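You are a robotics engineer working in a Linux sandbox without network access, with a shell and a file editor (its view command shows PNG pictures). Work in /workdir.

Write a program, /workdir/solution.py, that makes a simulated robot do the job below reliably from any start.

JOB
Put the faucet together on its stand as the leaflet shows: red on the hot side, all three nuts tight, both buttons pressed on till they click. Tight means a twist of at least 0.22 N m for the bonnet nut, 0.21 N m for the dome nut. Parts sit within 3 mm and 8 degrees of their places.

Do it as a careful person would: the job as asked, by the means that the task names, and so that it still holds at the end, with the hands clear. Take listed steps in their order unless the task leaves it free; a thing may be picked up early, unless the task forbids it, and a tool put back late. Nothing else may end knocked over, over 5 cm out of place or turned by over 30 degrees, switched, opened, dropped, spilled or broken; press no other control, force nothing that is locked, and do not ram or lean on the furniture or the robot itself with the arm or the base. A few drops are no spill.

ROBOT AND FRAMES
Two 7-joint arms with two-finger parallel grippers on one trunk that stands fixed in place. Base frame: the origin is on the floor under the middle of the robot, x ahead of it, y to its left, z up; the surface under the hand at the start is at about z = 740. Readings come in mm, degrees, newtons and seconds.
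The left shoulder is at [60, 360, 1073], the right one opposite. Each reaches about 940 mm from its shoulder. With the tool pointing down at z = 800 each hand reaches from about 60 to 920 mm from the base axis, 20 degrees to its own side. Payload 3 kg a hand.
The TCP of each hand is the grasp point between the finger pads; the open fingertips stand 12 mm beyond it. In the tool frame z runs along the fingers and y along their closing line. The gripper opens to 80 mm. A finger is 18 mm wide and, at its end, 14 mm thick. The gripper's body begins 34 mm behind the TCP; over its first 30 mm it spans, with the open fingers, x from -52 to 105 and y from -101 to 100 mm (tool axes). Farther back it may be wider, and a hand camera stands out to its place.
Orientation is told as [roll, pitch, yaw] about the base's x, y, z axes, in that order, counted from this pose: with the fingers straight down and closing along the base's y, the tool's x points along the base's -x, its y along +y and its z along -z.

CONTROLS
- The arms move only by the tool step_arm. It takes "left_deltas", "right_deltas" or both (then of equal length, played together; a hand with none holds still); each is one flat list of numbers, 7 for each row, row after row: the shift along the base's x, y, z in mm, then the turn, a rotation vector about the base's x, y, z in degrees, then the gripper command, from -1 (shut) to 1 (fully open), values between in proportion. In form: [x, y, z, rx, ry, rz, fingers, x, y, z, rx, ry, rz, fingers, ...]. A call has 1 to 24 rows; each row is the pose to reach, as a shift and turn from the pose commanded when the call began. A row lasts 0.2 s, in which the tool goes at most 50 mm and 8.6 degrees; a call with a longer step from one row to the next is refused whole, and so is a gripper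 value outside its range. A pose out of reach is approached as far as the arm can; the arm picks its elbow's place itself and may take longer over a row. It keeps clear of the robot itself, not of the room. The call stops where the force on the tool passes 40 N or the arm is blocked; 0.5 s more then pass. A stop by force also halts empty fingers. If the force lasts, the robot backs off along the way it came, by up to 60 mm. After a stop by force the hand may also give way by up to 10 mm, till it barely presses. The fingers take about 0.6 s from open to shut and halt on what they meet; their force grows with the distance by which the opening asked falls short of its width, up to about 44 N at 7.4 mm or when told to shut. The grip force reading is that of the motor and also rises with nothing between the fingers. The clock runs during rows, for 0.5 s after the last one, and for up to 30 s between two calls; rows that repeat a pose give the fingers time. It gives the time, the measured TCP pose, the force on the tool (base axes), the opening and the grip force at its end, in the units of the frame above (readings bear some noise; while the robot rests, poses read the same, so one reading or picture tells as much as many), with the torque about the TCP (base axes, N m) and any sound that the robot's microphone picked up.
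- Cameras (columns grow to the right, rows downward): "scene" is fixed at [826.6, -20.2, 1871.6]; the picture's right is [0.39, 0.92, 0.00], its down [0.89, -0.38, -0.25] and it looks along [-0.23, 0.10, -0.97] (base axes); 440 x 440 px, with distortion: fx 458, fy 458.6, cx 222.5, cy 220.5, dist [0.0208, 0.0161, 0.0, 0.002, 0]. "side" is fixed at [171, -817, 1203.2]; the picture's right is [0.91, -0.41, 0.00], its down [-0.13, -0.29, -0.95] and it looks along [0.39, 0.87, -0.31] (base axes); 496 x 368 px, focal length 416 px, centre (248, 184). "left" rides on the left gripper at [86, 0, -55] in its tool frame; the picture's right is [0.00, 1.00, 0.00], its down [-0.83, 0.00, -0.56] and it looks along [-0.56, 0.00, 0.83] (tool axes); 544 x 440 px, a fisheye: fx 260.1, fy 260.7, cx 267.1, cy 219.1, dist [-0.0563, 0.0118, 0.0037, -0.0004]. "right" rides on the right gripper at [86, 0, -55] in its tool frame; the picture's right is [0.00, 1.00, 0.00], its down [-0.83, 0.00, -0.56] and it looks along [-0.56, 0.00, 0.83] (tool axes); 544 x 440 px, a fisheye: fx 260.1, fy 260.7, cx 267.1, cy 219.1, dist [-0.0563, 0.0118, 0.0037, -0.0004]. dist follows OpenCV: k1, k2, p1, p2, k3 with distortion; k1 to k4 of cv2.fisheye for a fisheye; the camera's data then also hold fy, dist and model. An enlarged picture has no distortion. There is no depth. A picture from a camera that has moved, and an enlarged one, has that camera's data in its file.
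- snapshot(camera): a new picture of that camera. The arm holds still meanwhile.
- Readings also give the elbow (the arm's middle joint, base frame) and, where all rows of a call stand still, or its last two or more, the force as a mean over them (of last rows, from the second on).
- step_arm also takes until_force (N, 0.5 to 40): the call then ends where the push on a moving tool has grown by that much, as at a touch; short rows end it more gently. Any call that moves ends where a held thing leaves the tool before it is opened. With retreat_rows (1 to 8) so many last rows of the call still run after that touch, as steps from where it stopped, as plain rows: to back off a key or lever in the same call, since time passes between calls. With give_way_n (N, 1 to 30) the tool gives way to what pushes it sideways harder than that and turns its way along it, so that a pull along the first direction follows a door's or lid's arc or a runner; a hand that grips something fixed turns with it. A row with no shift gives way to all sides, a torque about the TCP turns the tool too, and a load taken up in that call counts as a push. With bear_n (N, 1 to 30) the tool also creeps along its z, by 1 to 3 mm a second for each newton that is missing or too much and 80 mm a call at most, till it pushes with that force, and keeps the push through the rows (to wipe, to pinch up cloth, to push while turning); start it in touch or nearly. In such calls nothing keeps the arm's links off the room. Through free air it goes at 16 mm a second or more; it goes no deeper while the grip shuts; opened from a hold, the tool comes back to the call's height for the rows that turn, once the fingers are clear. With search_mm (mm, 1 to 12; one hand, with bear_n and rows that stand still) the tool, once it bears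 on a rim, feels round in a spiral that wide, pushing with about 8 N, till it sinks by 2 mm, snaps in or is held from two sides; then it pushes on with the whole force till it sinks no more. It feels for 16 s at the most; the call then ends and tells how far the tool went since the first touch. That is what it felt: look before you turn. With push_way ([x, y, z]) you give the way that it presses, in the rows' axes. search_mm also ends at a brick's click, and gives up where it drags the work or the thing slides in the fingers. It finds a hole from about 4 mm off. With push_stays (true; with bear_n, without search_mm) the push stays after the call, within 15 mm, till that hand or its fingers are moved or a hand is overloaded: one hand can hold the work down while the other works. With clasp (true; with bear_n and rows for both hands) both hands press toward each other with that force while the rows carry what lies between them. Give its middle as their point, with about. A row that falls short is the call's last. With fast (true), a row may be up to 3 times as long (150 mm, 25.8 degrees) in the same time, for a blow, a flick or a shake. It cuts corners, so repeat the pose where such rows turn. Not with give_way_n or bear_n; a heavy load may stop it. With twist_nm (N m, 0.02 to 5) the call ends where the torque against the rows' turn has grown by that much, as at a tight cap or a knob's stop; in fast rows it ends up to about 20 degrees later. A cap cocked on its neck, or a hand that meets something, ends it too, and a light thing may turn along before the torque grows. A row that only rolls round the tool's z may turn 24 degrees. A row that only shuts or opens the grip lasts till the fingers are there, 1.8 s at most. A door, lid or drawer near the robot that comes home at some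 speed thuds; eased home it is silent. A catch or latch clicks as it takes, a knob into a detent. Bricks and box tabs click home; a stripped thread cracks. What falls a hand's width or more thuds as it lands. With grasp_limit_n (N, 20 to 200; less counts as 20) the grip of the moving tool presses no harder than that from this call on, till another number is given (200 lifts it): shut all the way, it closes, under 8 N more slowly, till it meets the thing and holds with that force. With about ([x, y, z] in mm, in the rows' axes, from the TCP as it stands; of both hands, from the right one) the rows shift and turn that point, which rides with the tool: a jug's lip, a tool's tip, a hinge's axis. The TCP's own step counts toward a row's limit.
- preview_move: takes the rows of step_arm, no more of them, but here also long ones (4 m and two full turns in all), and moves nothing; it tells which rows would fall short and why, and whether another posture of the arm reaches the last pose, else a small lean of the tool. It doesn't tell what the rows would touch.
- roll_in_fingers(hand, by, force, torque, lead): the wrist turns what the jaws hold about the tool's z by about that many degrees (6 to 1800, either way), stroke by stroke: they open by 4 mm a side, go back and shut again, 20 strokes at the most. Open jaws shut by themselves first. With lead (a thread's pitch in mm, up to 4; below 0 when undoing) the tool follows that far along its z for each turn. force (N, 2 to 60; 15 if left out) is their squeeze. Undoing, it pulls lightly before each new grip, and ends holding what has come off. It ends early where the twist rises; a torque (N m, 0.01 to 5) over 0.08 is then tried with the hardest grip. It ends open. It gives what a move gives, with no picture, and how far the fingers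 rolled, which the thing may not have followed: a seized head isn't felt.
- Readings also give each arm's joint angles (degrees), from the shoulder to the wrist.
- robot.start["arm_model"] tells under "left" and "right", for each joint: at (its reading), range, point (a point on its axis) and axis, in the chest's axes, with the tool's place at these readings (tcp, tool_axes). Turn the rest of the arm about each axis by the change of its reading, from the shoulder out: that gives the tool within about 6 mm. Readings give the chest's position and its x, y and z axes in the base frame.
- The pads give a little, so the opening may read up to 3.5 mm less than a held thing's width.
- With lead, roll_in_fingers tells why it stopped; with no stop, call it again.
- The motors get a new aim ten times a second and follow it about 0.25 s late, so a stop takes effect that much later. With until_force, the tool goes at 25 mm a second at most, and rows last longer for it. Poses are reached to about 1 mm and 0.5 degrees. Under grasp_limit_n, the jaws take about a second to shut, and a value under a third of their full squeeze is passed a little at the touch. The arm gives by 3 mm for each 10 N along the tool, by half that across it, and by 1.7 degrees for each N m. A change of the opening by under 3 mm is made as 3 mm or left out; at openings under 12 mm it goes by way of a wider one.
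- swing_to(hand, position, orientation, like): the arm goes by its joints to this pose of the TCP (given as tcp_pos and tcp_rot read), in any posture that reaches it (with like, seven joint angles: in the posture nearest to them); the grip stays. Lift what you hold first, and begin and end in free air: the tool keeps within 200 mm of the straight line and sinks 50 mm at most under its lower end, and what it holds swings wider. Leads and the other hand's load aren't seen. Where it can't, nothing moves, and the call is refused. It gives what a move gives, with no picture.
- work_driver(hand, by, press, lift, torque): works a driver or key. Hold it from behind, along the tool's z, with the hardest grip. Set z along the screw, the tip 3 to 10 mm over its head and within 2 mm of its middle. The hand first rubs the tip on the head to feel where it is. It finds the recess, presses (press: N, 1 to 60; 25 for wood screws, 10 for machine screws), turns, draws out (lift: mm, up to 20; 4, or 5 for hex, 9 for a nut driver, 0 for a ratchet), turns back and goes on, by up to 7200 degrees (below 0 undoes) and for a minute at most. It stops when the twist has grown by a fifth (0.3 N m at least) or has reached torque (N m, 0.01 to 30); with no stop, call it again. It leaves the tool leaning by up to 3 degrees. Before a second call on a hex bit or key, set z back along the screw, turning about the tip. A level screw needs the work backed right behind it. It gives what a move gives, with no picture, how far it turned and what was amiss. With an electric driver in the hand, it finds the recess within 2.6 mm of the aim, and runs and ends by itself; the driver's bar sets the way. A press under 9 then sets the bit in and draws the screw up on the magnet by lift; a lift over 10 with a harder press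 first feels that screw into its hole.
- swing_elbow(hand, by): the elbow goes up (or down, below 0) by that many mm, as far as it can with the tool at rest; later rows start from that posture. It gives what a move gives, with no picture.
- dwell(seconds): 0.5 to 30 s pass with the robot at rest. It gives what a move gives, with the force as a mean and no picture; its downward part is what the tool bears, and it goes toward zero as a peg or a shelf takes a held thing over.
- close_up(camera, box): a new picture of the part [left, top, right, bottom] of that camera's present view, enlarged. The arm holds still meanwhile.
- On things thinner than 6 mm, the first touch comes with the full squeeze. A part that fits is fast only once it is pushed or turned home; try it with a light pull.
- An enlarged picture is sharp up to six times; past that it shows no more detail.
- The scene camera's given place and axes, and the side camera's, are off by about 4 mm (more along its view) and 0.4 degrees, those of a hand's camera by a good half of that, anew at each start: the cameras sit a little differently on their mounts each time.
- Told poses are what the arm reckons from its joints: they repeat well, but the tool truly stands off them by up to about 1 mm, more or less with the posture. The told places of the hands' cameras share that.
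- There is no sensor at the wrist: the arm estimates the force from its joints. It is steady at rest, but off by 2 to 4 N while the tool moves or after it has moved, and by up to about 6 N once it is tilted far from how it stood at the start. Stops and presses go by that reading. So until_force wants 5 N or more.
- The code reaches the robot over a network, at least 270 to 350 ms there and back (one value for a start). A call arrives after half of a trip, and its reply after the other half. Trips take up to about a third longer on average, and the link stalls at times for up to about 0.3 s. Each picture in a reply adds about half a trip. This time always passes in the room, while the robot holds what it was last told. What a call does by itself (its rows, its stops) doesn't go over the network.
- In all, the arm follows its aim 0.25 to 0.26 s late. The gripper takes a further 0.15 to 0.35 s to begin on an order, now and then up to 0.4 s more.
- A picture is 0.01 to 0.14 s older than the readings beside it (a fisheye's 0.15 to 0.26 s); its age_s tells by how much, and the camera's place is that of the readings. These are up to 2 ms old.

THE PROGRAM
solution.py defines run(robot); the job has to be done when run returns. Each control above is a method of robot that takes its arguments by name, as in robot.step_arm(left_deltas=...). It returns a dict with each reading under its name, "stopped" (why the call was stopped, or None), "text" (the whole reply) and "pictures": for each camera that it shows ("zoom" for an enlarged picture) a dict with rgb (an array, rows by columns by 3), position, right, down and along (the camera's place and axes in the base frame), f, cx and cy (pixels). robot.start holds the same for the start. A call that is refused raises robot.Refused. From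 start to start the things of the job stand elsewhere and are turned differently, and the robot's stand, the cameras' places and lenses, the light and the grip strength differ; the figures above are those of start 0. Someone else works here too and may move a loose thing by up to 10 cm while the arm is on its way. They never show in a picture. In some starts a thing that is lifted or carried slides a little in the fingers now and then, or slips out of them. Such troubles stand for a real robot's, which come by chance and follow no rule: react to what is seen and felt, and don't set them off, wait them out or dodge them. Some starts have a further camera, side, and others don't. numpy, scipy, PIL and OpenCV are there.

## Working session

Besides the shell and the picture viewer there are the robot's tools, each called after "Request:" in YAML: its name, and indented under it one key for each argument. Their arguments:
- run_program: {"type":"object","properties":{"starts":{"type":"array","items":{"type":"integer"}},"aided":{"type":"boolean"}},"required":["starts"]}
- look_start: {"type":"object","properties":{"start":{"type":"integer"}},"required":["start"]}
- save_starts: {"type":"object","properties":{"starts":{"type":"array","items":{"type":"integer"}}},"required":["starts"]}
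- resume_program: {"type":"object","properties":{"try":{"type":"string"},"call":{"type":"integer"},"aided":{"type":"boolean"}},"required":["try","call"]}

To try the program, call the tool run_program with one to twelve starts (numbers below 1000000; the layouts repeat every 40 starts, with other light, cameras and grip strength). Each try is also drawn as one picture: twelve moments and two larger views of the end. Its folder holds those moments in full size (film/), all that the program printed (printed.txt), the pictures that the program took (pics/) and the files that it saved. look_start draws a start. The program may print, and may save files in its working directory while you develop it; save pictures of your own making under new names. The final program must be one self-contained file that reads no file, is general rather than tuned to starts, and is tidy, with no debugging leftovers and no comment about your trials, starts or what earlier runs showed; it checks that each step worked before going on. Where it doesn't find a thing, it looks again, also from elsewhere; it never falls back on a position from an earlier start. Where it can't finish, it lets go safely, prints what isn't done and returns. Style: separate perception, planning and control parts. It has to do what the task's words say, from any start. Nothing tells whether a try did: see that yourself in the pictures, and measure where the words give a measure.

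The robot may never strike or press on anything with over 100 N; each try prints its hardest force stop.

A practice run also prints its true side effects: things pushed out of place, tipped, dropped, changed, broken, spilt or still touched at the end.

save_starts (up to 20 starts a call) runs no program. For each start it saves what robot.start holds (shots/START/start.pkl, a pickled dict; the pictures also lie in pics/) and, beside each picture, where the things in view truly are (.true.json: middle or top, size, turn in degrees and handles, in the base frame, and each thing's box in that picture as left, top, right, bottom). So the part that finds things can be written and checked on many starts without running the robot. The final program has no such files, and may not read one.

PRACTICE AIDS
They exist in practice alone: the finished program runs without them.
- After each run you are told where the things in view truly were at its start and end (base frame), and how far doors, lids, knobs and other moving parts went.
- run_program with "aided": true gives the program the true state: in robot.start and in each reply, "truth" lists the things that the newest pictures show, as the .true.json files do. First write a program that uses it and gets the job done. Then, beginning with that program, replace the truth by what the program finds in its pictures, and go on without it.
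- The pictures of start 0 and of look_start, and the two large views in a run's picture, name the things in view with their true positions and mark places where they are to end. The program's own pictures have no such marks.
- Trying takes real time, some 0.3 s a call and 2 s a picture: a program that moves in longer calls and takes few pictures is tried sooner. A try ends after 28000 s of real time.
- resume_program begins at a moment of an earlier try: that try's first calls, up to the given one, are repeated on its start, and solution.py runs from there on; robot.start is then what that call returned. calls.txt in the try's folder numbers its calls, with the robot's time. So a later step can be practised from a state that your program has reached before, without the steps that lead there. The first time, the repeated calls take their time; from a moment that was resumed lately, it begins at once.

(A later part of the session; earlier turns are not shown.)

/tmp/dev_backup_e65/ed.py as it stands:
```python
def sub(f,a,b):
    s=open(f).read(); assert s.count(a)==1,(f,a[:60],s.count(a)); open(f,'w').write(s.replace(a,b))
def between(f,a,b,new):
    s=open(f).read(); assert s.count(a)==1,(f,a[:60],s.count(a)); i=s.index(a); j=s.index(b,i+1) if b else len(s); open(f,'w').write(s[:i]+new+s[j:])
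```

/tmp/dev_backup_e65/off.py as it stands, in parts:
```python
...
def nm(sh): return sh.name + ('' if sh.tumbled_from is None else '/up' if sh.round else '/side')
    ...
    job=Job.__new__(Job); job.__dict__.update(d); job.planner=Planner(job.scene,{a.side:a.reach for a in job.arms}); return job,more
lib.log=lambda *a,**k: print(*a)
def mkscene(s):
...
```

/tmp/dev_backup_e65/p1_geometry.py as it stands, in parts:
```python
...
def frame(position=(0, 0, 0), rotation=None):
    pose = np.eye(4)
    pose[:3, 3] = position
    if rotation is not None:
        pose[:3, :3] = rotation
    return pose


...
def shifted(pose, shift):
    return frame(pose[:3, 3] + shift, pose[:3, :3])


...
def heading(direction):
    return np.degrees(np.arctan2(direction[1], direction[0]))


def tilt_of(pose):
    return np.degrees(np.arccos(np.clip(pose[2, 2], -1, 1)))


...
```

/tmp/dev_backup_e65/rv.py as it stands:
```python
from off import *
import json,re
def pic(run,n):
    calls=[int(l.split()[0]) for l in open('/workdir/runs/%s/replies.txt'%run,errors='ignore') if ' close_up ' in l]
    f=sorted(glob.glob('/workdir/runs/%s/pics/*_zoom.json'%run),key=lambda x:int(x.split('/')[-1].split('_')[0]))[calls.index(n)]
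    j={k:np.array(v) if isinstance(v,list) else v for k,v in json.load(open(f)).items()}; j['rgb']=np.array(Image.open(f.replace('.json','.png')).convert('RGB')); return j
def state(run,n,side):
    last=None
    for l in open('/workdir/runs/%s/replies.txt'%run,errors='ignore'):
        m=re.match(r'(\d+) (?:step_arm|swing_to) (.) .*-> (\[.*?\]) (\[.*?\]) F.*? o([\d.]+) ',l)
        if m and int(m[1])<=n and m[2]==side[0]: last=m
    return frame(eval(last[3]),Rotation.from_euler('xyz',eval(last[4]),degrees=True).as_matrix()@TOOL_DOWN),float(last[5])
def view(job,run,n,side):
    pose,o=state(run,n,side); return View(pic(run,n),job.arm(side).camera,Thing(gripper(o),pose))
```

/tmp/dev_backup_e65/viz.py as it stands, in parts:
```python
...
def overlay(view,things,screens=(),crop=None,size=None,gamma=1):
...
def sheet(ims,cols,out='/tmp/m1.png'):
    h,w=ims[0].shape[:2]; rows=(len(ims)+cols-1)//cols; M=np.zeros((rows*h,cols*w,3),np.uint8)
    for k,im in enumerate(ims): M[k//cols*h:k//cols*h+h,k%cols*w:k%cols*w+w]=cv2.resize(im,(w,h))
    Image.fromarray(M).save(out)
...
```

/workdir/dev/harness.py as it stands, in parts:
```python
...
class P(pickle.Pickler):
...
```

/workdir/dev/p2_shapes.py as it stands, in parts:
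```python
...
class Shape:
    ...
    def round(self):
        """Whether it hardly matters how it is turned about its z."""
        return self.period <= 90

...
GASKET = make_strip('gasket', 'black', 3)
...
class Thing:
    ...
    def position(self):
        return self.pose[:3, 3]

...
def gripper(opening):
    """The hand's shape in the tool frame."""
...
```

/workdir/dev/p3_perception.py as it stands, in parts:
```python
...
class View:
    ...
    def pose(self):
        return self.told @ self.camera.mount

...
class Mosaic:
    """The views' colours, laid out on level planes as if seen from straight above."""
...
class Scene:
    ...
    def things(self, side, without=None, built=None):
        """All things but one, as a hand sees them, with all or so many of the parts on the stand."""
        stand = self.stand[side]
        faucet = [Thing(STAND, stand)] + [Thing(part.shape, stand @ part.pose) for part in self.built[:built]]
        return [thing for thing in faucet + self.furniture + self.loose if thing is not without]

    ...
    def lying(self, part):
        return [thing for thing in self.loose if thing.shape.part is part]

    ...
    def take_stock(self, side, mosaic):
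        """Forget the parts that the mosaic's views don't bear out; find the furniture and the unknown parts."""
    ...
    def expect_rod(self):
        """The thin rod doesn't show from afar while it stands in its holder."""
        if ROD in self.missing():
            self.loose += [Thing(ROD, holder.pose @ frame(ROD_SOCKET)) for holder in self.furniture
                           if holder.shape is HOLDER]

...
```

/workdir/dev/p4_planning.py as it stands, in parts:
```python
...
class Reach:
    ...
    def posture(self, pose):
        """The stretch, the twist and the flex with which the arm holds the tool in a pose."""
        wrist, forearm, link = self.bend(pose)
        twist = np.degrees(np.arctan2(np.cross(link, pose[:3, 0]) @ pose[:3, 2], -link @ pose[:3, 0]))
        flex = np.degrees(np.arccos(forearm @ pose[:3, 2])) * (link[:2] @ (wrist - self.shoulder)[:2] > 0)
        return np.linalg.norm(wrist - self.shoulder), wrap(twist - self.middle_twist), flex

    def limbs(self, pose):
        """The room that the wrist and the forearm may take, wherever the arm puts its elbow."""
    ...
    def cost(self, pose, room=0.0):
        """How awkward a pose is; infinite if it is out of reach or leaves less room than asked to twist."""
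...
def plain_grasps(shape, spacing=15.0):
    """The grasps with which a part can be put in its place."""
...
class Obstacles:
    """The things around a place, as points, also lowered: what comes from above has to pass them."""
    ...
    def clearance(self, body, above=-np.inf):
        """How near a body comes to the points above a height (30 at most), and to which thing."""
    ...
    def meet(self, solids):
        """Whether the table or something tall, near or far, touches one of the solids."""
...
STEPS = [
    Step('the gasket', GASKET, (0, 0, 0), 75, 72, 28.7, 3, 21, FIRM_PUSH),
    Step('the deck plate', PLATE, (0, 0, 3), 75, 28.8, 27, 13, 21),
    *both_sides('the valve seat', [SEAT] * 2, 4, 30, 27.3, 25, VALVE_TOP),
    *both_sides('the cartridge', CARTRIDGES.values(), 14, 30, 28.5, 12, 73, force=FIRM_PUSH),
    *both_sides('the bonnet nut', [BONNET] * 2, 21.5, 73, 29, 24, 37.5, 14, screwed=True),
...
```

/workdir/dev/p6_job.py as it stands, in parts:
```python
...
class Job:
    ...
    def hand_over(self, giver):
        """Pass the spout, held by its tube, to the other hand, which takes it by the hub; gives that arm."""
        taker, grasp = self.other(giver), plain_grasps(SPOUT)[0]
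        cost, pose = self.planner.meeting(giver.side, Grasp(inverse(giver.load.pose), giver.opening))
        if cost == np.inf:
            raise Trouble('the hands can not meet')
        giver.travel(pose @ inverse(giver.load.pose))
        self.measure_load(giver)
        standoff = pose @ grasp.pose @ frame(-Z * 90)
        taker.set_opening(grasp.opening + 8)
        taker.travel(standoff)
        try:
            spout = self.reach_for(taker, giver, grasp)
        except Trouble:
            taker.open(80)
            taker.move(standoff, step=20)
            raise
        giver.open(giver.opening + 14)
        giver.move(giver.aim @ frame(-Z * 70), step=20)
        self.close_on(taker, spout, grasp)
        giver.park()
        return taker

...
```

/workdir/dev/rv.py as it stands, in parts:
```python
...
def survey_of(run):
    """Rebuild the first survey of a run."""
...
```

```bash
cd /workdir/dev; export OMP_NUM_THREADS=1; python - <<'E'
from ed import *
sub('off.py',"lib.log=lambda *a,**k: print(*a)","def short(a): return '%s@%s y%.1f t%.1f s%.2f'%(nm(a.shape),a.position.round(1),heading(a.pose[:,0]),tilt_of(a.pose),a.score) if isinstance(a,Thing) else str(a)[:200]\nlib.log=lambda *a,**k: print(*map(short,a))\nThing.__repr__=short")
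E
cat > t54.py <<'E'
from rv import *
import sys
job,V=survey_of(sys.argv[1]); S=job.scene; P=job.planner
S.take_stock('right',Mosaic(V)); S.expect_rod()
g=S.lying(GASKET)[0]; step=STEPS[0]
for side in P.reaches:
    for gr in plain_grasps(GASKET):
        goal=S.stand[side]@frame((0,0,30.7)); ob=Obstacles(S.things(side,g,0),goal[:3,3]); tool=goal@gr.pose
        print(side,P.reaches[side].cost(tool),P.reaches[side].posture(tool),ob.meet(P.reaches[side].limbs(tool)),ob.clearance(Thing(gripper(62),shifted(tool,Z))))
print(S.furniture)
sheet([overlay(V[k],S.furniture,size=640,gamma=1.3) for k in (2,6)],2)
E
python t54.py 057_start12 | cut -c1-250 | head -20; grep -n "LEAFLET" -A8 p2_shapes.py | head -40
```

```text
calibrated right stand@[675.4  50.5 790. ] y-0.1 t0.0 s0.89 6
calibrated left stand@[675.8  49.1 790. ] y0.1 t0.0 s0.75 6
left inf (np.float64(605.6747889961769), np.float64(161.71736352116847), np.float64(69.30580281285823)) False (np.float64(-20.86113371771978), leaflet@[922.3  69.  742. ] y-179.1 t35.0 s0.88)
left 1.100871164054452 (np.float64(605.6747889961769), np.float64(-18.282636478831478), np.float64(69.30580281285823)) False (np.float64(-20.86113371771978), leaflet@[922.3  69.  742. ] y-179.1 t35.0 s0.88)
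right 1.1490877665146022 (np.float64(655.5628244642377), np.float64(11.296611814841214), np.float64(76.90561851801793)) False (np.float64(-20.527024788371477), leaflet@[922.3  69.  742. ] y-179.1 t35.0 s0.88)
right inf (np.float64(655.5628244642377), np.float64(-168.70338818515876), np.float64(76.90561851801793)) False (np.float64(-20.527024788371477), leaflet@[922.3  69.  742. ] y-179.1 t35.0 s0.88)
[leaflet@[922.3  69.  742. ] y-179.1 t35.0 s0.88, rack@[750.6 337.3 740. ] y7.1 t0.0 s0.52, rod holder@[ 813.5 -143.7  740. ] y-14.8 t0.0 s0.31]
162:LEAFLET = Shape('leaflet', [Box((0, -210, 0), (4, 210, 300))],
163-                [line((0, -210, 0), (0, 210, 0), 8)] + [line((0, y, 0), (0, y, 90)) for y in (-210, 210)], [],
164-                [('white', 1.0, patch(2, 14, -205, 205, 0)[:, [2, 1, 0]]),
165-                 ('white', -0.7, patch(-28, -6, -205, 205, 0)[:, [2, 1, 0]]),
166-                 ('white', -0.3, np.vstack([patch(2, 14, y, y + 24, 0) for y in (-240, 216)])[:, [2, 1, 0]])],
167-                360, (frame(Z * 2, turn(Y * 35)),), spacing=12)
168-
169-LOOSE_PARTS = {GASKET: 1, PLATE: 1, SEAT: 2, CARTRIDGES['red']: 1, CARTRIDGES['blue']: 1, BONNET: 2, SPOUT: 1,
170-               DOME: 1, SLEEVE: 2, HANDLE: 2, BUTTONS['red']: 1, BUTTONS['blue']: 1, ROD: 1}
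```

View /tmp/m1.png

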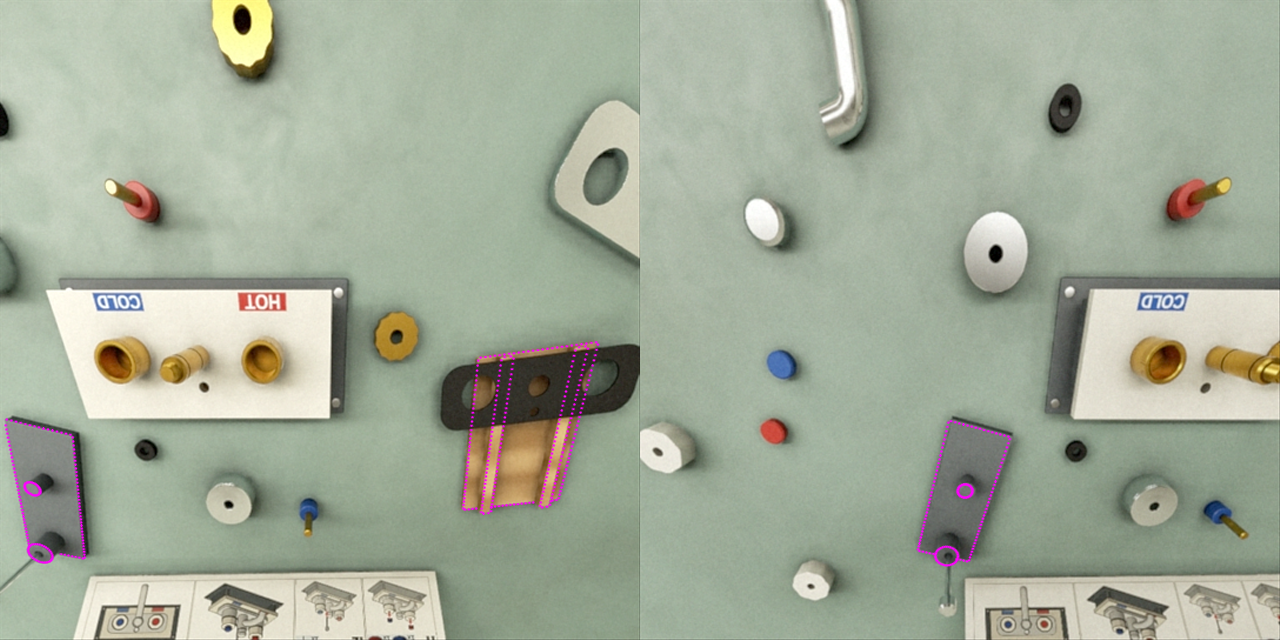

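```bash
cd /workdir/dev; nproc; free -g | head -2; cat drops.py | head -30; for r in ../runs/04[1-9]_start* ../runs/05[0-5]_start*; do n=$(grep -a -c "^Trouble" $r/printed.txt); s=$(grep -a -c "slipped out" $r/printed.txt); st=$(grep -a -c "checkpoint step" $r/printed.txt); [ $st -gt 0 -o $n -gt 0 ] && printf "%s:%s/%s/%s " $(basename $r | sed 's/_start/-/') $st $n $s; done; echo
```

```text
2
               total        used        free      shared  buff/cache   available
Mem:               3           0           3           0           0           3
from off import *
import json
def load(s):
    D=pickle.load(open('/workdir/runs/042_start%d/drops.pkl'%s,'rb')); cams={}
    for k in ('left','right'): c=cams[k]=Camera(); c.mount=D['mount'][k]; c.table_colour=D['table'][k]
    def pic(rgb,told,f,c): return dict(rgb=rgb,position=told[:3,3],right=told[:3,0],down=told[:3,1],along=told[:3,2],f=f,cx=c[0],cy=c[1])
    V=[View(pic(d['rgb'],d['told'],d['f'],d['c']),cams[d['side']],Thing(gripper(d['opening']),d['hand'])) for d in D['data']]
    N=[]
    for f in sorted(glob.glob('/workdir/runs/042_start%d/pics/*_zoom.json'%s)):
        j=json.load(open(f)); p=np.array(j['position'])
        if abs(p[2]-975)<3 and p[0]<420:
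            side='left' if p[1]>130 else 'right' if p[1]<-130 else None
            j={k:np.array(v) if isinstance(v,list) else v for k,v in j.items()}; j['rgb']=np.array(Image.open(f.replace('.json','.png')).convert('RGB'))
            N.append(View(j,cams[side] if side else Camera())); N[-1].camera.table_colour=cams[side or 'left'].table_colour
    S=Scene(); S.stand=D['stand']; S.furniture=[Thing(SHAPES[n],p) for n,p in D['furniture']]
    return S,V,N
def hit(v,u,z=750):
    d=v.pose[:3,:3]@np.append((np.array(u)-v.centre)/v.focal,1); return v.eye+d*(z-v.eye[2])/d[2]
041-4:16/13/0 041-5:9/11/0 041-6:6/9/0 041-7:7/8/0 041-8:6/10/0 041-9:7/10/0 042-1:0/2/0 042-2:0/1/0 042-3:0/1/0 043-4:6/0/0 043-5:6/0/0 043-6:6/0/0 043-7:5/2/0 043-8:6/0/0 044-4:17/1/0 044-5:17/5/0 044-6:17/0/0 044-7:0/16/0 044-8:17/4/0 044-9:3/8/0 045-0:17/3/0 045-10:4/12/0 045-11:17/3/0 045-12:5/24/0 045-13:17/1/0 045-16:11/14/0 045-7:17/8/0 045-9:17/1/0 046-10:17/10/0 046-11:17/1/0 046-12:7/13/0 046-14:13/18/0 046-15:0/12/0 046-16:17/2/0 046-17:8/12/0 046-18:17/11/0 046-19:0/12/0 047-15:0/12/0 047-16:1/0/0 047-19:1/0/0 054-12:5/14/0 054-14:17/4/0 054-15:17/1/0 054-17:17/4/0 054-19:17/0/0 054-41:3/14/0 054-42:17/2/0 054-43:17/2/0 054-47:17/1/0 
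```

```bash
cd /workdir/dev; sed -n 1,170p p2_shapes.py
```

```text
# ========================================================================== shapes

TABLE_Z = 740.0
DECK_HEIGHT = 50.0
VALVE_Y, VALVE_TOP, POST_TOP, ROD_X = 51.0, 30.0, 75.0, 22.0


@dataclass(eq=False)
class Shape:
    """A rigid thing in its own frame: z is up and 0 at its foot."""
    name: str
    solids: list
    edges: list = field(default_factory=list)      # sharp edges, as points and tangents
    barrels: list = field(default_factory=list)    # cylinders whose sides show as edges
    paint: list = field(default_factory=list)      # (colour, weight, points); below 0: not that colour
    period: float = 0.0                            # it looks the same after this turn; 0 if round
    rests: tuple = (frame(),)                      # its poses when it lies at the table's origin
    spacing: float = 4.0                           # of the points that stand for its surface
    leans: bool = False                            # it is long enough to lie half on something else
    tumbled_from: 'Shape' = None                   # the part of which this is the look when it has fallen over

    @property
    def part(self):
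        return self.tumbled_from or self

    @property
    def round(self):
        """Whether it hardly matters how it is turned about its z."""
        return self.period <= 90

    @cached_property
    def skin(self):
        return np.vstack([solid.skin(self.spacing) for solid in self.solids])

    @cached_property
    def middle(self):
        """The middle of its main colour, else of its body."""
        points = self.paint[0][2] if self.paint else self.skin
        return (points.min(0) + points.max(0)) / 2

    @cached_property
    def height(self):
        return self.skin[:, 2].max()

    @cached_property
    def radius(self):
        return np.linalg.norm(self.skin[:, :2], axis=1).max()

    @cached_property
    def span(self):
        """How far round its middle a picture of it should reach."""
        return np.abs(self.skin - self.middle).max() + 14

    def distance(self, points):
        return np.min([solid.distance(points) for solid in self.solids], axis=0)

    def outline(self, eye):
        curves = self.edges + [edge for barrel in self.barrels for edge in barrel.outline(eye)]
        return np.vstack([curve[0] for curve in curves]), np.vstack([curve[1] for curve in curves])


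def upright(radius, low, high, x=0.0, y=0.0):
    return Cylinder((x, y, low), (x, y, high), radius)


def disc_paint(colour, inner, outer, z):
    return [(colour, 1.0, band(inner + 1.5, outer - 1.5, z)), (colour, -1.0, band(outer + 4, outer + 7, z))]


def make_stand():
    """Its origin is where the post meets the deck; the hot side is +y and the spout points to -x."""
    valves = [upright(13.8, 0, VALVE_TOP, y=y) for y in (VALVE_Y, -VALVE_Y)]
    hot, cold = (-40.5, -29.7, 34.2, 67.9, 0), (-40.5, -29.7, -67.9, -34.2, 0)
    deck = (-42.2, 46, -100, 100, 0)
    blank = patch(*deck, spacing=5)
    return Shape(
        'stand',
        [Box((-42.2, -100, -10), (46, 100, 0)), Box((-35, -90, -46), (39, 90, -10)),
         Box((-52, -115, -50), (52, 115, -45)), upright(7.9, 0, 63), upright(5, 63, POST_TOP), *valves],
        rectangle(*deck) + rectangle(*hot, 2) + rectangle(*cold, 2),
        [upright(7.8, 14, 58)] + [upright(13.75, 13, 27, y=y) for y in (VALVE_Y, -VALVE_Y)],
        [('white', 0.6, blank[(np.abs(blank[:, 0] - 2) > 22) | (np.abs(blank[:, 1]) > 75)]),
         ('white', -0.6, border(*deck)), ('red', 0.25, patch(*hot)), ('blue', 0.25, patch(*cold)),
         ('brass', 0.2, np.vstack([band(1, 9, 0, y=y) for y in (VALVE_Y, 0, -VALVE_Y)]))],
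        360, (frame(Z * DECK_HEIGHT),))


def make_strip(name, colour, thickness, ribs=()):
    """The gasket and the deck plate: the origin is the middle hole, and the small hole lies at +x."""
    holes = [(14.7, 0, VALVE_Y), (14.7, 0, -VALVE_Y), (8.7, 0, 0), (4.0, ROD_X, 0)]
    outer = (-24, 31, -83, 83, thickness)
    face = patch(-22, 30, -78, 79, thickness)
    for radius, x, y in holes:
        face = face[np.hypot(face[:, 0] - x, face[:, 1] - y) > radius + 1.5]
    return Shape(
        name, [Box((-24, -83, 0), (31, 83, thickness)), *ribs],
        rectangle(*outer, corner=16) + [circle(r, thickness, x, y, 32 if r > 5 else 20) for r, x, y in holes],
        [], [(colour, 1.0, face), (colour, -0.5, border(*outer)),
             (colour, -0.5, np.vstack([band(1, 10, thickness, y=y) for y in (VALVE_Y, -VALVE_Y)]))],
        360, leans=True)


def make_cartridge(colour):
    return Shape(
        colour + ' cartridge', [upright(9.9, 0, 20), upright(4, 20, 59)],
        [circle(9.8, 19.3), circle(3.9, 58.2, count=16)],
        [upright(9.9, 9, 19), upright(4, 24, 57)], disc_paint(colour, 2.5, 10, 16))


def make_button(colour):
    return Shape(colour + ' button', [upright(10.9, 0, 9.3), upright(9.4, 9.3, 11)],
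                 [circle(9.4, 11), circle(10.9, 9.3), circle(10.9, 4.8), circle(10.9, 0)],
                 [upright(10.9, 1, 9)], disc_paint(colour, -0.5, 11, 9))


def make_spout():
    """Its origin is under the hub; the outlet is at -x and the lift rod's guide at +x."""
    bends = [(-13, 0, 29.3), (-60, 0, 50.5), (-95, 0, 55.7), (-105, 0, 38)]
    tubes = [Cylinder(a, b, 9.8) for a, b in zip(bends, bends[1:])]
    solids = [upright(15, 0, 49), upright(7.5, 0, 19, ROD_X), *tubes]
    plane = patch(-130, 45, -15, 85, 0, 2.0)[:, [0, 2, 1]]
    gap = np.min([solid.distance(plane) for solid in solids], axis=0)
    rests = tuple(frame(Z * 15, turn(Y * -3.3) @ turn(X * way)) for way in (90, -90))
    return Shape(
        'spout', solids, [circle(15, 0), circle(15, 49), circle(8.1, 49, count=24),
                          circle(7.5, 0, ROD_X, count=16), circle(7.5, 19, ROD_X, count=16)],
        solids, [('pale', 1.0, plane[gap < -3]), ('pale', -1.0, plane[(gap > 3) & (gap < 9)])], 360, rests, leans=True)


STAND = make_stand()
GASKET = make_strip('gasket', 'black', 3)
PLATE = make_strip('deck plate', 'pale', 9, [Box((18, y - 1.5, 9), (30, y + 1.5, 14)) for y in (-10, 10)])
SEAT = Shape('valve seat', [upright(9.9, 0, 10)], [circle(9.8, 9.7), circle(9.8, 0.3), circle(4.9, 10, count=20)],
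             [upright(9.9, 1, 9)], disc_paint('black', 3, 10, 6))
CARTRIDGES = {colour: make_cartridge(colour) for colour in ('red', 'blue')}
BONNET = Shape('bonnet nut', [upright(17, 0, 16)],
               [circle(18, 15.7, count=72, lobes=12, depth=1.2), circle(5.3, 15.7, count=24)],
               [], disc_paint('brass', 6, 17, 16), 30)
SPOUT = make_spout()
DOME = Shape('dome nut', [upright(14, 0, 14.8), upright(11, 14.8, 18)],
             [circle(11, 18), circle(14, 14.8), circle(13.8, 0)], [], disc_paint('pale', -0.5, 13, 16))
SLEEVE = Shape('trim sleeve', [upright(22.4, 0, 30)], [circle(22.2, 29.8, count=60), circle(5.3, 30, count=24)],
               [], disc_paint('pale', 6, 22, 30))
HANDLE = Shape('handle', [upright(20.5, 0, 24)],
               [circle(21, 23.8, count=64, lobes=8, depth=1.2), circle(4.5, 24, count=24)],
               [], disc_paint('pale', 5, 20, 24), 45)
BUTTONS = {colour: make_button(colour) for colour in ('red', 'blue')}
ROD = Shape('lift rod', [upright(2.6, 0, 100.7), upright(7.3, 100.7, 113.5), upright(5.5, 113.5, 116)],
            [circle(2.6, 0), circle(7.3, 100.7), circle(7.3, 113.5), circle(5.5, 116)],
            [upright(2.6, 2, 98), upright(7.3, 102, 113)])
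ROD_KNOB = Shape('rod knob', ROD.solids, ROD.edges[1:], ROD.barrels[1:])
ROD_TIP = Shape('rod tip', ROD.solids, [circle(2.6, 0, count=24)], [upright(2.6, 0.5, 14)])
PAST_ROD_TIP = Shape('past the rod tip', ROD.solids, [], [upright(2.6, -14, -3)])
ROD_SOCKET = np.array([55.0, 0.0, 12.0])
HOLDER = Shape('rod holder', [Box((-75, -30, 0), (75, 30, 10)), upright(12, 10, 38, ROD_SOCKET[0]),
                              upright(7, 10, 33, -20.5)],
               [*rectangle(-75, 75, -30, 30, 10), circle(12, 38, ROD_SOCKET[0]), circle(7, 33, -20.5)], [],
               [('dark', 1.0, patch(-74, 75, -29, 30, 10)), ('dark', -1.0, border(-75, 75, -30, 30, 10))], 360)
RACK = Shape('rack', [Box((-75, -50, 0), (75, 50, 6))] + [Box((-75, y - 5, 6), (75, y + 5, 18)) for y in (-30, 30)],
             rectangle(-75, 75, -50, 50, 6) + [edge for y in (-30, 30) for edge in rectangle(-75, 75, y - 5, y + 5, 18)],
             [], [('brass', 1.0, patch(-74, 75, -49, 50, 8)), ('brass', -1.0, border(-75, 75, -50, 50, 8))], 180)
LEAFLET = Shape('leaflet', [Box((0, -210, 0), (4, 210, 300))],
                [line((0, -210, 0), (0, 210, 0), 8)] + [line((0, y, 0), (0, y, 90)) for y in (-210, 210)], [],
                [('white', 1.0, patch(2, 14, -205, 205, 0)[:, [2, 1, 0]]),
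                 ('white', -0.7, patch(-28, -6, -205, 205, 0)[:, [2, 1, 0]]),
                 ('white', -0.3, np.vstack([patch(2, 14, y, y + 24, 0) for y in (-240, 216)])[:, [2, 1, 0]])],
                360, (frame(Z * 2, turn(Y * 35)),), spacing=12)

LOOSE_PARTS = {GASKET: 1, PLATE: 1, SEAT: 2, CARTRIDGES['red']: 1, CARTRIDGES['blue']: 1, BONNET: 2, SPOUT: 1,
               DOME: 1, SLEEVE: 2, HANDLE: 2, BUTTONS['red']: 1, BUTTONS['blue']: 1, ROD: 1}
```

```bash
cd /workdir/dev; for r in ../runs/044_start* ../runs/045_start* ../runs/046_start* ../runs/054_start*; do printf "%s: " $(basename $r); grep -a "^Trouble" $r/printed.txt | sed 's/Trouble: //; s/the //g' | uniq -c | awk '{$1=$1; printf "%s; ", $0}' | cut -c1-330; echo; done; cat p5_control.py | sed -n 1,255p
```

```text
044_start4: 1 spout has moved.; 

044_start5: 2 valve seat is not where it was.; 1 spout has moved.; 1 left arm was stopped: stopped in row 2 (left hand): held thing left tool; commanded pose is now measured one.; 1 spout has moved.; 

044_start6: 
044_start7: 16 there is no room for gasket.; 

044_start8: 1 left arm was stopped: stopped in row 2 (left hand): held thing left tool; commanded pose is now measured one.; 1 right arm was stopped: stopped in row 2 (right hand): held thing left tool; commanded pose is now measured one.; 1 left arm was stopped: stopped in row 2 (left hand): held thing left tool; commanded pose is now meas

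044_start9: 2 fingers met something beside valve seat.; 1 fingers missed valve seat.; 1 right arm was stopped: stopped in row 4 (right hand): arm was blocked (forearm on something outside); commanded pose is now measured one.; 3 fingers met something beside valve seat.; 1 fingers missed valve seat.; 

045_start0: 1 spout has moved.; 2 bonnet nut is not where it was.; 

045_start10: 1 left arm was stopped: stopped in row 7 (left hand): held thing left tool; commanded pose is now measured one.; 2 no hand can take red cartridge.; 1 left arm fell short of a pose.; 1 red cartridge is not where it was.; 1 fingers missed red cartridge.; 2 spout has moved.; 4 red cartridge is not where it was.; 

045_start11: 3 spout has moved.; 

045_start12: 10 valve seat is not where it was.; 1 spout has moved.; 1 left arm was stopped: stopped in row 14 (left hand): held thing left tool; commanded pose is now measured one.; 1 blue cartridge is not where it was.; 2 fingers missed blue cartridge.; 2 blue cartridge has moved.; 1 fingers missed blue cartridge.; 2 blue cartridge has mov

045_start13: 1 spout has moved.; 

045_start16: 1 right arm was stopped: stopped in row 5 (right hand): held thing left tool; commanded pose is now measured one.; 1 spout has moved.; 12 no hand can take trim sleeve.; 

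045_start7: 2 deck plate is not where it was.; 2 spout has moved.; 1 fingers missed spout.; 3 spout has moved.; 

045_start9: 1 valve seat has moved.; 

046_start10: 1 fingers missed spout.; 7 left arm fell short of a pose.; 2 spout has moved.; 

046_start11: 1 fingers met something beside spout.; 

046_start12: 1 spout has moved.; 12 bonnet nut on cold side does not get tight.; 

046_start14: 2 valve seat is not where it was.; 1 left arm was stopped: stopped in row 7 (left hand): held thing left tool; commanded pose is now measured one.; 1 spout has moved.; 1 spout was not seen in other hand.; 1 left arm was stopped: stopped in row 5 (left hand): held thing left tool; commanded pose is now measured one.; 12 no hand c

046_start15: 1 gasket is not home.; 1 gasket has moved.; 1 left arm was stopped: stopped in row 2 (left hand): force on tool passed its limit at 44 N (readings are from after stop); commanded pose is now measured one.; 1 left arm was stopped: stopped in row 3 (left hand): held thing left tool; commanded pose is now measured one.; 2 no hand c

046_start16: 1 left arm was stopped: stopped in row 4 (left hand): held thing left tool; commanded pose is now measured one.; 1 right arm was stopped: stopped in row 2 (right hand): held thing left tool; commanded pose is now measured one.; 

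046_start17: 2 spout has moved.; 1 left arm was stopped: stopped in row 6 (left hand): held thing left tool; commanded pose is now measured one.; 5 right arm fell short of a pose.; 1 spout is not where it was.; 1 spout has moved.; 1 spout is not where it was.; 1 no hand can take spout.; 

046_start18: 11 right arm fell short of a pose.; 

046_start19: 1 gasket is not home.; 1 gasket has moved.; 1 right arm was stopped: stopped in row 2 (right hand): held thing left tool; commanded pose is now measured one.; 5 no hand can take gasket.; 1 left arm fell short of a pose.; 1 right arm fell short of a pose.; 2 no hand can take gasket.; 

054_start12: 1 fingers met something beside deck plate.; 1 deck plate is not where it was.; 1 right arm fell short of a pose.; 1 cartridge on cold side is not home.; 1 blue cartridge has moved.; 1 fingers missed blue cartridge.; 8 no hand can take blue cartridge.; 

054_start14: 1 right arm fell short of a pose.; 1 no hand can take lift rod.; 2 lift rod is not where it was.; 

054_start15: 1 bonnet nut is not where it was.; 

054_start17: 1 valve seat is not where it was.; 1 fingers met something beside handle.; 1 left arm was stopped: stopped in row 2 (left hand): held thing left tool; commanded pose is now measured one.; 1 bonnet nut is not where it was.; 

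054_start19: 
054_start41: 1 deck plate is not home.; 1 deck plate is not where it was.; 1 valve seat on cold side is not home.; 10 no hand can take valve seat.; 1 valve seat is not where it was.; 

054_start42: 1 trim sleeve is not where it was.; 1 lift rod has moved.; 

054_start43: 1 spout has moved.; 1 right arm was stopped: stopped in row 1 (right hand): held thing left tool; commanded pose is now measured one.; 

054_start47: 1 fingers missed gasket.; 

# ========================================================================= control

MOST_ROWS = 24
PARK_Z = 1060.0
SWING_ROOM = 110.0          # how far over its travel height the hand is for a swing
MOST_WINDING = 110.0        # of the first and third joints
GIVE_PER_TORQUE = 1.7       # degrees for each N m


class Trouble(Exception):
    """Something didn't go as it should."""


class Shortfall(Trouble):
    """An arm didn't get to a pose."""


class Link:
    """The robot, with its newest readings."""

    def __init__(self, robot):
        self.robot, self.readings = robot, dict(robot.start)
        self.clicks = 0         # how many it has heard

    def call(self, name, **arguments):
        try:
            reply = getattr(self.robot, name)(**arguments)
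        except self.robot.Refused as refusal:
            log('  refused', str(refusal)[:300])
            raise Trouble(f'{name} was refused: {refusal}') from refusal
        self.readings.update(reply)
        self.clicks += any(line.startswith('heard') and ('snap' in line or 'click' in line)
                           for line in reply['text'].splitlines())
        return reply


class Arm:
    """One arm with its gripper and its camera."""

    def __init__(self, link, side):
        self.link, self.side = link, side
        self.outward = 1 if side == 'left' else -1
        self.reach, self.camera = Reach(link.readings, side), Camera()
        self.aim = self.pose            # the pose last asked for
        self.commanded = self.pose      # the pose that the robot counts its rows from
        self.fingers = 1.0              # the gripper's command
        self.load, self.width = None, 0.0       # the thing in the fingers, in the tool frame, and its width there
        picture = link.readings['pictures'][side]
        self.lens = {key: picture[key] for key in ('f', 'cx', 'cy', 'dist')}
        self.picture_size = np.array(picture['rgb'].shape[1::-1])
        self.eye = inverse(self.pose) @ pose_of_picture(picture)

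    def reading(self, name):
        return np.array(self.link.readings[f'{self.side}_{name}'])

    @property
    def pose(self):
        angles = Rotation.from_euler('xyz', self.reading('tcp_rot'), degrees=True)
        return frame(self.reading('tcp_pos'), angles.as_matrix() @ TOOL_DOWN)

    @property
    def opening(self):
        return float(self.reading('opening'))

    @property
    def hand(self):
        return Thing(gripper(self.opening), self.pose)

    @property
    def held(self):
        return Thing(self.load.shape, self.pose @ self.load.pose)

    @property
    def wound(self):
        """Whether the first and third joints have wound up against each other."""
        return np.abs(self.reading('joint angles')[[0, 2]]).max() > MOST_WINDING

    def rows(self, poses):
        origin = self.commanded
        return [float(number) for pose in poses for number in
                (*(pose - origin)[:3, 3], *rotvec_of(pose[:3, :3] @ origin[:3, :3].T), self.fingers)]

    def follow(self, poses, **options):
        """Go through the poses, a row each; tells why the arm stopped, if it did."""
        for first in range(0, len(poses), MOST_ROWS - 4):
            part = poses[first:first + MOST_ROWS - 4]
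            reply = self.link.call('step_arm', **{f'{self.side}_deltas': self.rows(part)}, **options)
            short = 'out of reach' in reply['text'] and np.linalg.norm((self.pose - part[-1])[:3, 3]) > 8
            self.aim = self.commanded = self.pose if reply['stopped'] or short else part[-1]
            if reply['stopped']:
                return reply['stopped']
            if short:
                log('  short', extra(reply)[:150], self.reading('joint angles'))
                raise Shortfall(f'the {self.side} arm can not reach a pose')
        return None

    def move(self, *goals, step=45.0):
        """Go straight to each goal in turn, through free air."""
        for way in (goals, goals[-1:]):
            poses = [self.aim]
            for goal in way:
                poses += self.reach.route(poses[-1], goal, step)
            stopped = self.follow(poses[1:])
            if stopped:
                raise Trouble(f'the {self.side} arm was stopped: {stopped}')
            if self.settle():
                return
            if np.linalg.norm((self.pose - goals[-1])[:3, 3]) > 15:
                break
        self.aim = self.pose
        raise Shortfall(f'the {self.side} arm fell short of a pose')

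    def settle(self):
        """In free air: allow for how far the arm stands off its aim; tells whether that is little."""
        shift, twist = (self.pose - self.aim)[:3, 3], rotvec_of(self.pose[:3, :3] @ self.aim[:3, :3].T)
        arrived = np.linalg.norm(shift) < 2.5 and np.linalg.norm(twist) < 2
        share = 0.6 if arrived else 1.0
        arrived or log('  off', shift, twist)
        self.commanded = frame(self.aim[:3, 3] + share * shift, turn(share * twist) @ self.aim[:3, :3])
        if not arrived:
            self.aim = self.commanded
        return arrived

    def unwind(self):
        """If the arm is wound up: go high up and swing back to the usual posture."""
        if not self.wound:
            return
        height = travel_height(self.aim, self.load) + SWING_ROOM
        for _ in range(12):         # at a joint's end it gets there only bit by bit
            if self.aim[2, 3] < height - 1:
                with suppress(Shortfall):
                    self.move(at_height(self.aim, height), step=20)
        joints = self.reading('joint angles')
        like = [wrap(joints[0] + joints[2]), joints[1] * np.sign(np.cos(np.radians(joints[2]))), 0, *joints[3:]]
        for shift in (0, 0, 40), (-60, 0, 40), (-60, 80 * self.outward, 0), (-140, 40 * self.outward, 80):
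            if self.wound and self.aim[2, 3] > height - 40:
                with suppress(Trouble):
                    self.link.call('swing_to', hand=self.side, position=(self.reading('tcp_pos') + shift).tolist(),
                                   orientation=self.reading('tcp_rot').tolist(), like=[float(angle) for angle in like])
                    self.aim = self.commanded = self.pose
                log('  unwound', joints, self.reading('joint angles'))

    def travel(self, goal):
        """Go up, over everything on the table, and down to a goal."""
        height = max(travel_height(self.aim, self.load), travel_height(goal, self.load))
        over = at_height(goal, max(height, goal[2, 3]))
        try:
            self.move(*[at_height(self.aim, height)] * bool(self.aim[2, 3] < height), over)
        except Shortfall:
            if not self.wound:
                raise
        self.unwind()
        if self.aim[2, 3] < height - 5:
            raise Shortfall(f'the {self.side} arm can not get up')
        for pose in over, goal:
            if not np.allclose(self.aim, pose, atol=0.01):
                self.move(pose)

    def park(self):
        rest = tool_pose((380, 520 * self.outward, PARK_Z))
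        if np.linalg.norm(self.aim - rest) > 10:
            self.travel(rest)

    def feel(self, shift, force=8.0, step=2.0):
        """Move by a shift till something is touched; tells whether something was."""
        start = self.aim
        stopped = self.follow(self.reach.route(start, shifted(start, shift), step), until_force=force)
        if stopped and 'line' in stopped:
            way = unit(shift)
            self.aim = self.commanded = shifted(start, way * (way @ (self.pose - start)[:3, 3]))
        return bool(stopped)

    def drive(self, tool, force):
        """Push the tool straight down to a pose, as far as a force takes it; tells how far it fell short."""
        rest = self.reading('force')[2]
        for _ in range(int((self.pose - tool)[2, 3] / 8) + 8):
            miss, spare = (tool - self.pose)[:3, 3], force - (self.reading('force')[2] - rest)
            if miss[2] > -0.5 or spare < 1:
                break
            depth = max(miss[2], -10 if spare > 5 else -0.4 * spare)
            lead = (self.aim - tool)[:2, 3]
            aside = np.clip(lead + np.clip(0.7 * miss[:2], -0.8, 0.8), -1.8, 1.8) - lead
            if self.feel(np.append(aside, depth), max(5.0, spare), 1.5):
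                break
        log('    drive', (self.pose - tool)[:3, 3], self.reading('force'))
        self.relax()
        return (self.pose - tool)[2, 3]

    def wiggle(self, tool, radius):
        """Bear down on something while going round a pose and twisting; tells how far above the pose that ends."""
        centre = at_height(tool, self.pose[2, 3] - 13)
        rounds = [frame(centre[:3, 3] + turn(Z * 45 * k) @ X * radius, turn(Z * radius / 2 * np.sin(k)) @ tool[:3, :3])
                  for k in range(16)]
        self.follow([*self.reach.route(self.aim, centre, 4.5), *rounds, centre])
        log('    wiggled', radius, (self.pose - tool)[:3, 3], self.reading('force'))
        self.relax()
        return (self.pose - tool)[2, 3]

    def relax(self):
        """Stop pushing."""
        if np.linalg.norm((self.pose - self.aim)[:3, 3]) > 1:
            self.follow([frame(self.pose[:3, 3], self.aim[:3, :3])])

    def twist(self):
        """How hard a turn about the tool's z is resisted: by the torque, and by how far the arm gives."""
        lag = rotvec_of(self.pose[:3, :3].T @ self.aim[:3, :3])[2]
        return (-self.reading('wrist_torque') @ self.pose[:3, 2] + lag / GIVE_PER_TORQUE) / 2

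    def set_opening(self, width):
        """The fingers go to this opening during the next move."""
        self.fingers = float(np.clip(width / 40 - 1, -1, 1))

    def open(self, width):
        self.set_opening(width)
        self.load = None
        self.follow([self.aim])

    def shut(self, force=200.0):
        self.set_opening(0)
        self.follow([self.aim], grasp_limit_n=force)

    def grip(self, thing, width):
        """Shut the fingers on a thing."""
        self.shut()
        self.width = width
        if not self.holds():
            raise Trouble(f'the fingers missed the {thing.shape.name}')

    def holds(self):
        return self.fingers == -1 and self.width - 4.5 < self.opening < self.width + 2.5

    def rise(self):
        """Go straight up to where the hand is clear of everything."""
        self.relax()
        self.unwind()
        height = travel_height(self.aim, self.load)
        if self.aim[2, 3] < height:
            self.move(at_height(self.aim, height), step=20)

    def close_up(self, box):
        box = np.clip(np.rint(box), 0, np.tile(self.picture_size, 2)).astype(int)
        reply = self.link.call('close_up', camera=self.side, box=box.tolist())
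        return View(reply['pictures']['zoom'], self.camera, self.hand)

    def look(self, point, span):
        """A view of what lies within a span of a point."""
        ray = carry(inverse(self.pose @ self.eye), point)
        angle = np.arctan2(np.hypot(*ray[:2]), ray[2])
        bent = angle * (1 + np.dot(self.lens['dist'], angle ** np.array([2, 4, 6, 8])))
        centre = np.array([self.lens['cx'], self.lens['cy']]) + self.lens['f'] * bent * unit(ray[:2])
        half = self.lens['f'] * np.clip(np.arctan2(span, np.linalg.norm(ray)), 0.15, 0.7)
        centre = np.clip(centre, half, self.picture_size - half)
        return self.close_up([*(centre - half), *(centre + half)])
```

```bash
cd /workdir/dev; export OMP_NUM_THREADS=1; for s in 44 45 49 48; do echo == $s; ls ../runs/057_start$s | grep ck_drop | tr '\n' ' '; grep -a -n "INJECTED\|strays\|^Trouble\|located" ../runs/057_start$s/printed.txt | cut -d: -f2- | cut -c1-170 | tail -n 45 | grep -a -A6 "INJECTED the \(lift\|trim\)" | head -8; done; sed -n 170,249p p2_shapes.py
```

```text
== 44
ck_drop13_1075.pkl ck_drop16_1267.pkl ck_drop2_184.pkl ck_drop9_727.pkl [1267] INJECTED the lift rod [ 660.3 -114.  1007.8] short of place by 64.93
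Trouble: injected drop.
[1299] strays
[1302]   located lift rod@[ 687.6 -257.2  752. ] y-14.7 t3.8 s0.10 0.10 ERR [ 28.9 -38.   53.9] tilt 86
Trouble: the lift rod is not where it was.
[1335] strays lift rod/side@[ 503.3 -777.3  768.7] y-84.1 t100.9 s0.39 ERR [-206.3 -574.5    1.6] tilt 86
Trouble: no hand can take the lift rod.
== 45
ck_drop0_62.pkl ck_drop13_1336.pkl ck_drop16_1517.pkl ck_drop1_165.pkl ck_drop4_446.pkl [1517] INJECTED the lift rod [ 794.7 -185.7 1008.1] short of place by 236.12
Trouble: injected drop.
Trouble: no hand can take the lift rod.
Trouble: no hand can take the lift rod.
Trouble: no hand can take the lift rod.
Trouble: no hand can take the lift rod.
Trouble: no hand can take the lift rod.
== 49
ck_drop12_1125.pkl ck_drop16_1333.pkl ck_drop7_539.pkl ck_drop9_809.pkl [1333] INJECTED the lift rod [ 701.7 -299.9 1008.2] short of place by 206.48
Trouble: injected drop.
[1367] strays
[1372]   located lift rod@[ 704.6 -323.1  752. ] y19.2 t0.6 s0.07 0.07 ERR [29.9 26.3 53. ] tilt 100
Trouble: the lift rod is not where it was.
[1404] strays
[1407]   located lift rod@[ 703.4 -324.1  752. ] y19.1 t4.1 s0.09 0.09 ERR [24.9 22.4 52.8] tilt 100
== 48
ck_drop10_958.pkl ck_drop4_268.pkl [958] INJECTED the trim sleeve on the hot side [525.6  12.7 929.3] short of place by 107.49
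Trouble: injected drop.
[983]   located trim sleeve@[ 640.6 -442.1  739. ] y-0.0 t0.0 s0.56 0.01 ERR [-58.4 -47.1  -1. ] tilt 0
Trouble: the trim sleeve is not where it was.
[1017] strays trim sleeve/side@[1058.5  222.2  762.4] y-70.5 t90.0 s0.67 ERR [647.3 246.3  -0.6] tilt 90
Trouble: no hand can take the trim sleeve.
[1081] strays trim sleeve/side@[1061.6  222.2  762.4] y-72.1 t90.0 s0.68 ERR [422.3 166.6 -55.6] tilt 0
               DOME: 1, SLEEVE: 2, HANDLE: 2, BUTTONS['red']: 1, BUTTONS['blue']: 1, ROD: 1}

# The edges that show at a round part's foot, and its colour.
FEET = {SEAT: ([circle(4.9, 0, count=20)], 'black'),
        BONNET: ([circle(18, 0.3, count=72, lobes=12, depth=1.2), circle(14.7, 0, count=48)], 'brass'),
        DOME: ([circle(14, 0), circle(5, 0, count=24)], 'pale'),
        SLEEVE: ([circle(22.2, 0.2, count=60), circle(20, 0, count=60)], 'pale'),
        HANDLE: ([circle(21, 0.2, count=64, lobes=8, depth=1.2), circle(4.5, 0, count=24)], 'pale'),
        ROD: ([], 'pale'), **{shape: ([circle(9.8, 0.3)], colour) for colour, shape in CARTRIDGES.items()},
        **{shape: ([circle(4.3, 0, count=30)], colour) for colour, shape in BUTTONS.items()}}


def on_its_side(shape):
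    foot, colour = FEET[shape]
    plane = patch(-shape.radius - 9, shape.radius + 9, -9, shape.height + 9, 0, 1.0)[:, [0, 2, 1]]
    gap, stem = shape.distance(plane), (plane[:, 2] > 20) & (shape in CARTRIDGES.values())
    paint = [(colour, 1.0, plane[(gap < -1.2) & ~stem]), (colour, -1.0, plane[(gap > 3) & (gap < 7)])]
    if stem.any():
        paint = [(colour, 0.6, paint[0][2]), ('brass', 0.6, plane[(gap < -1.2) & stem]), paint[1]]
    rest = frame(Z * 2.6, turn(X * 87.3)) if shape is ROD else frame(Z * shape.radius, turn(X * 90))
    return replace(shape, edges=shape.edges + foot, barrels=shape.solids, paint=paint, period=360, rests=(rest,),
                   leans=shape is ROD, tumbled_from=shape)


def upside_down(shape):
    foot, colour = FEET[shape]
    return replace(shape, edges=foot + [circle(10.9, 0)] * (shape in BUTTONS.values()), barrels=[],
                   paint=disc_paint(colour, 4, shape.radius, 2), rests=(frame(Z * shape.height, turn(X * 180)),),
                   tumbled_from=shape)


ON_ITS_SIDE = {shape: on_its_side(shape) for shape in FEET}
UPSIDE_DOWN = {shape: upside_down(shape) for shape in (BONNET, DOME, SLEEVE, *BUTTONS.values())}
EITHER_WAY_UP = (SEAT, HANDLE)


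def looks_of(part):
    """The shapes that a part may show on the table."""
    return [part] * (part is not ROD) + [forms[part] for forms in (ON_ITS_SIDE, UPSIDE_DOWN) if part in forms]


@dataclass(eq=False)
class Thing:
    shape: Shape
    pose: np.ndarray
    score: float = 0.0

    @property
    def position(self):
        return self.pose[:3, 3]

    @property
    def skin(self):
        return carry(self.pose, self.shape.skin)

    @property
    def middle(self):
        return carry(self.pose, self.shape.middle)

    def distance(self, points):
        return self.shape.distance(carry(inverse(self.pose), points))


FINGERTIP = 12.0
PALM = [Box((-20, -101, -62), (20, 101, -35)), Box((-29, -102, -112), (29, 102, -62)),
        Box((-53, -15, -86), (-28, 15, -45)), Box((73, -16, -88), (111, 16, -49)), Box((28, -8, -102), (76, 8, -70)),
        upright(55, -260, -112)]


def gripper(opening):
    """The hand's shape in the tool frame."""
    fingers = []
    for way in (1, -1):
        for width, inner, outer, back, front in ((9, 0, 14.5, -9, FINGERTIP), (10.5, 6, 21, -18, -9),
                                                 (11, 10, 27, -36, -18)):
            near, far = sorted(way * (opening / 2 + y) for y in (inner, outer))
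            fingers.append(Box((-width, near, back), (width, far, front)))
    return Shape('gripper', fingers + PALM)
```

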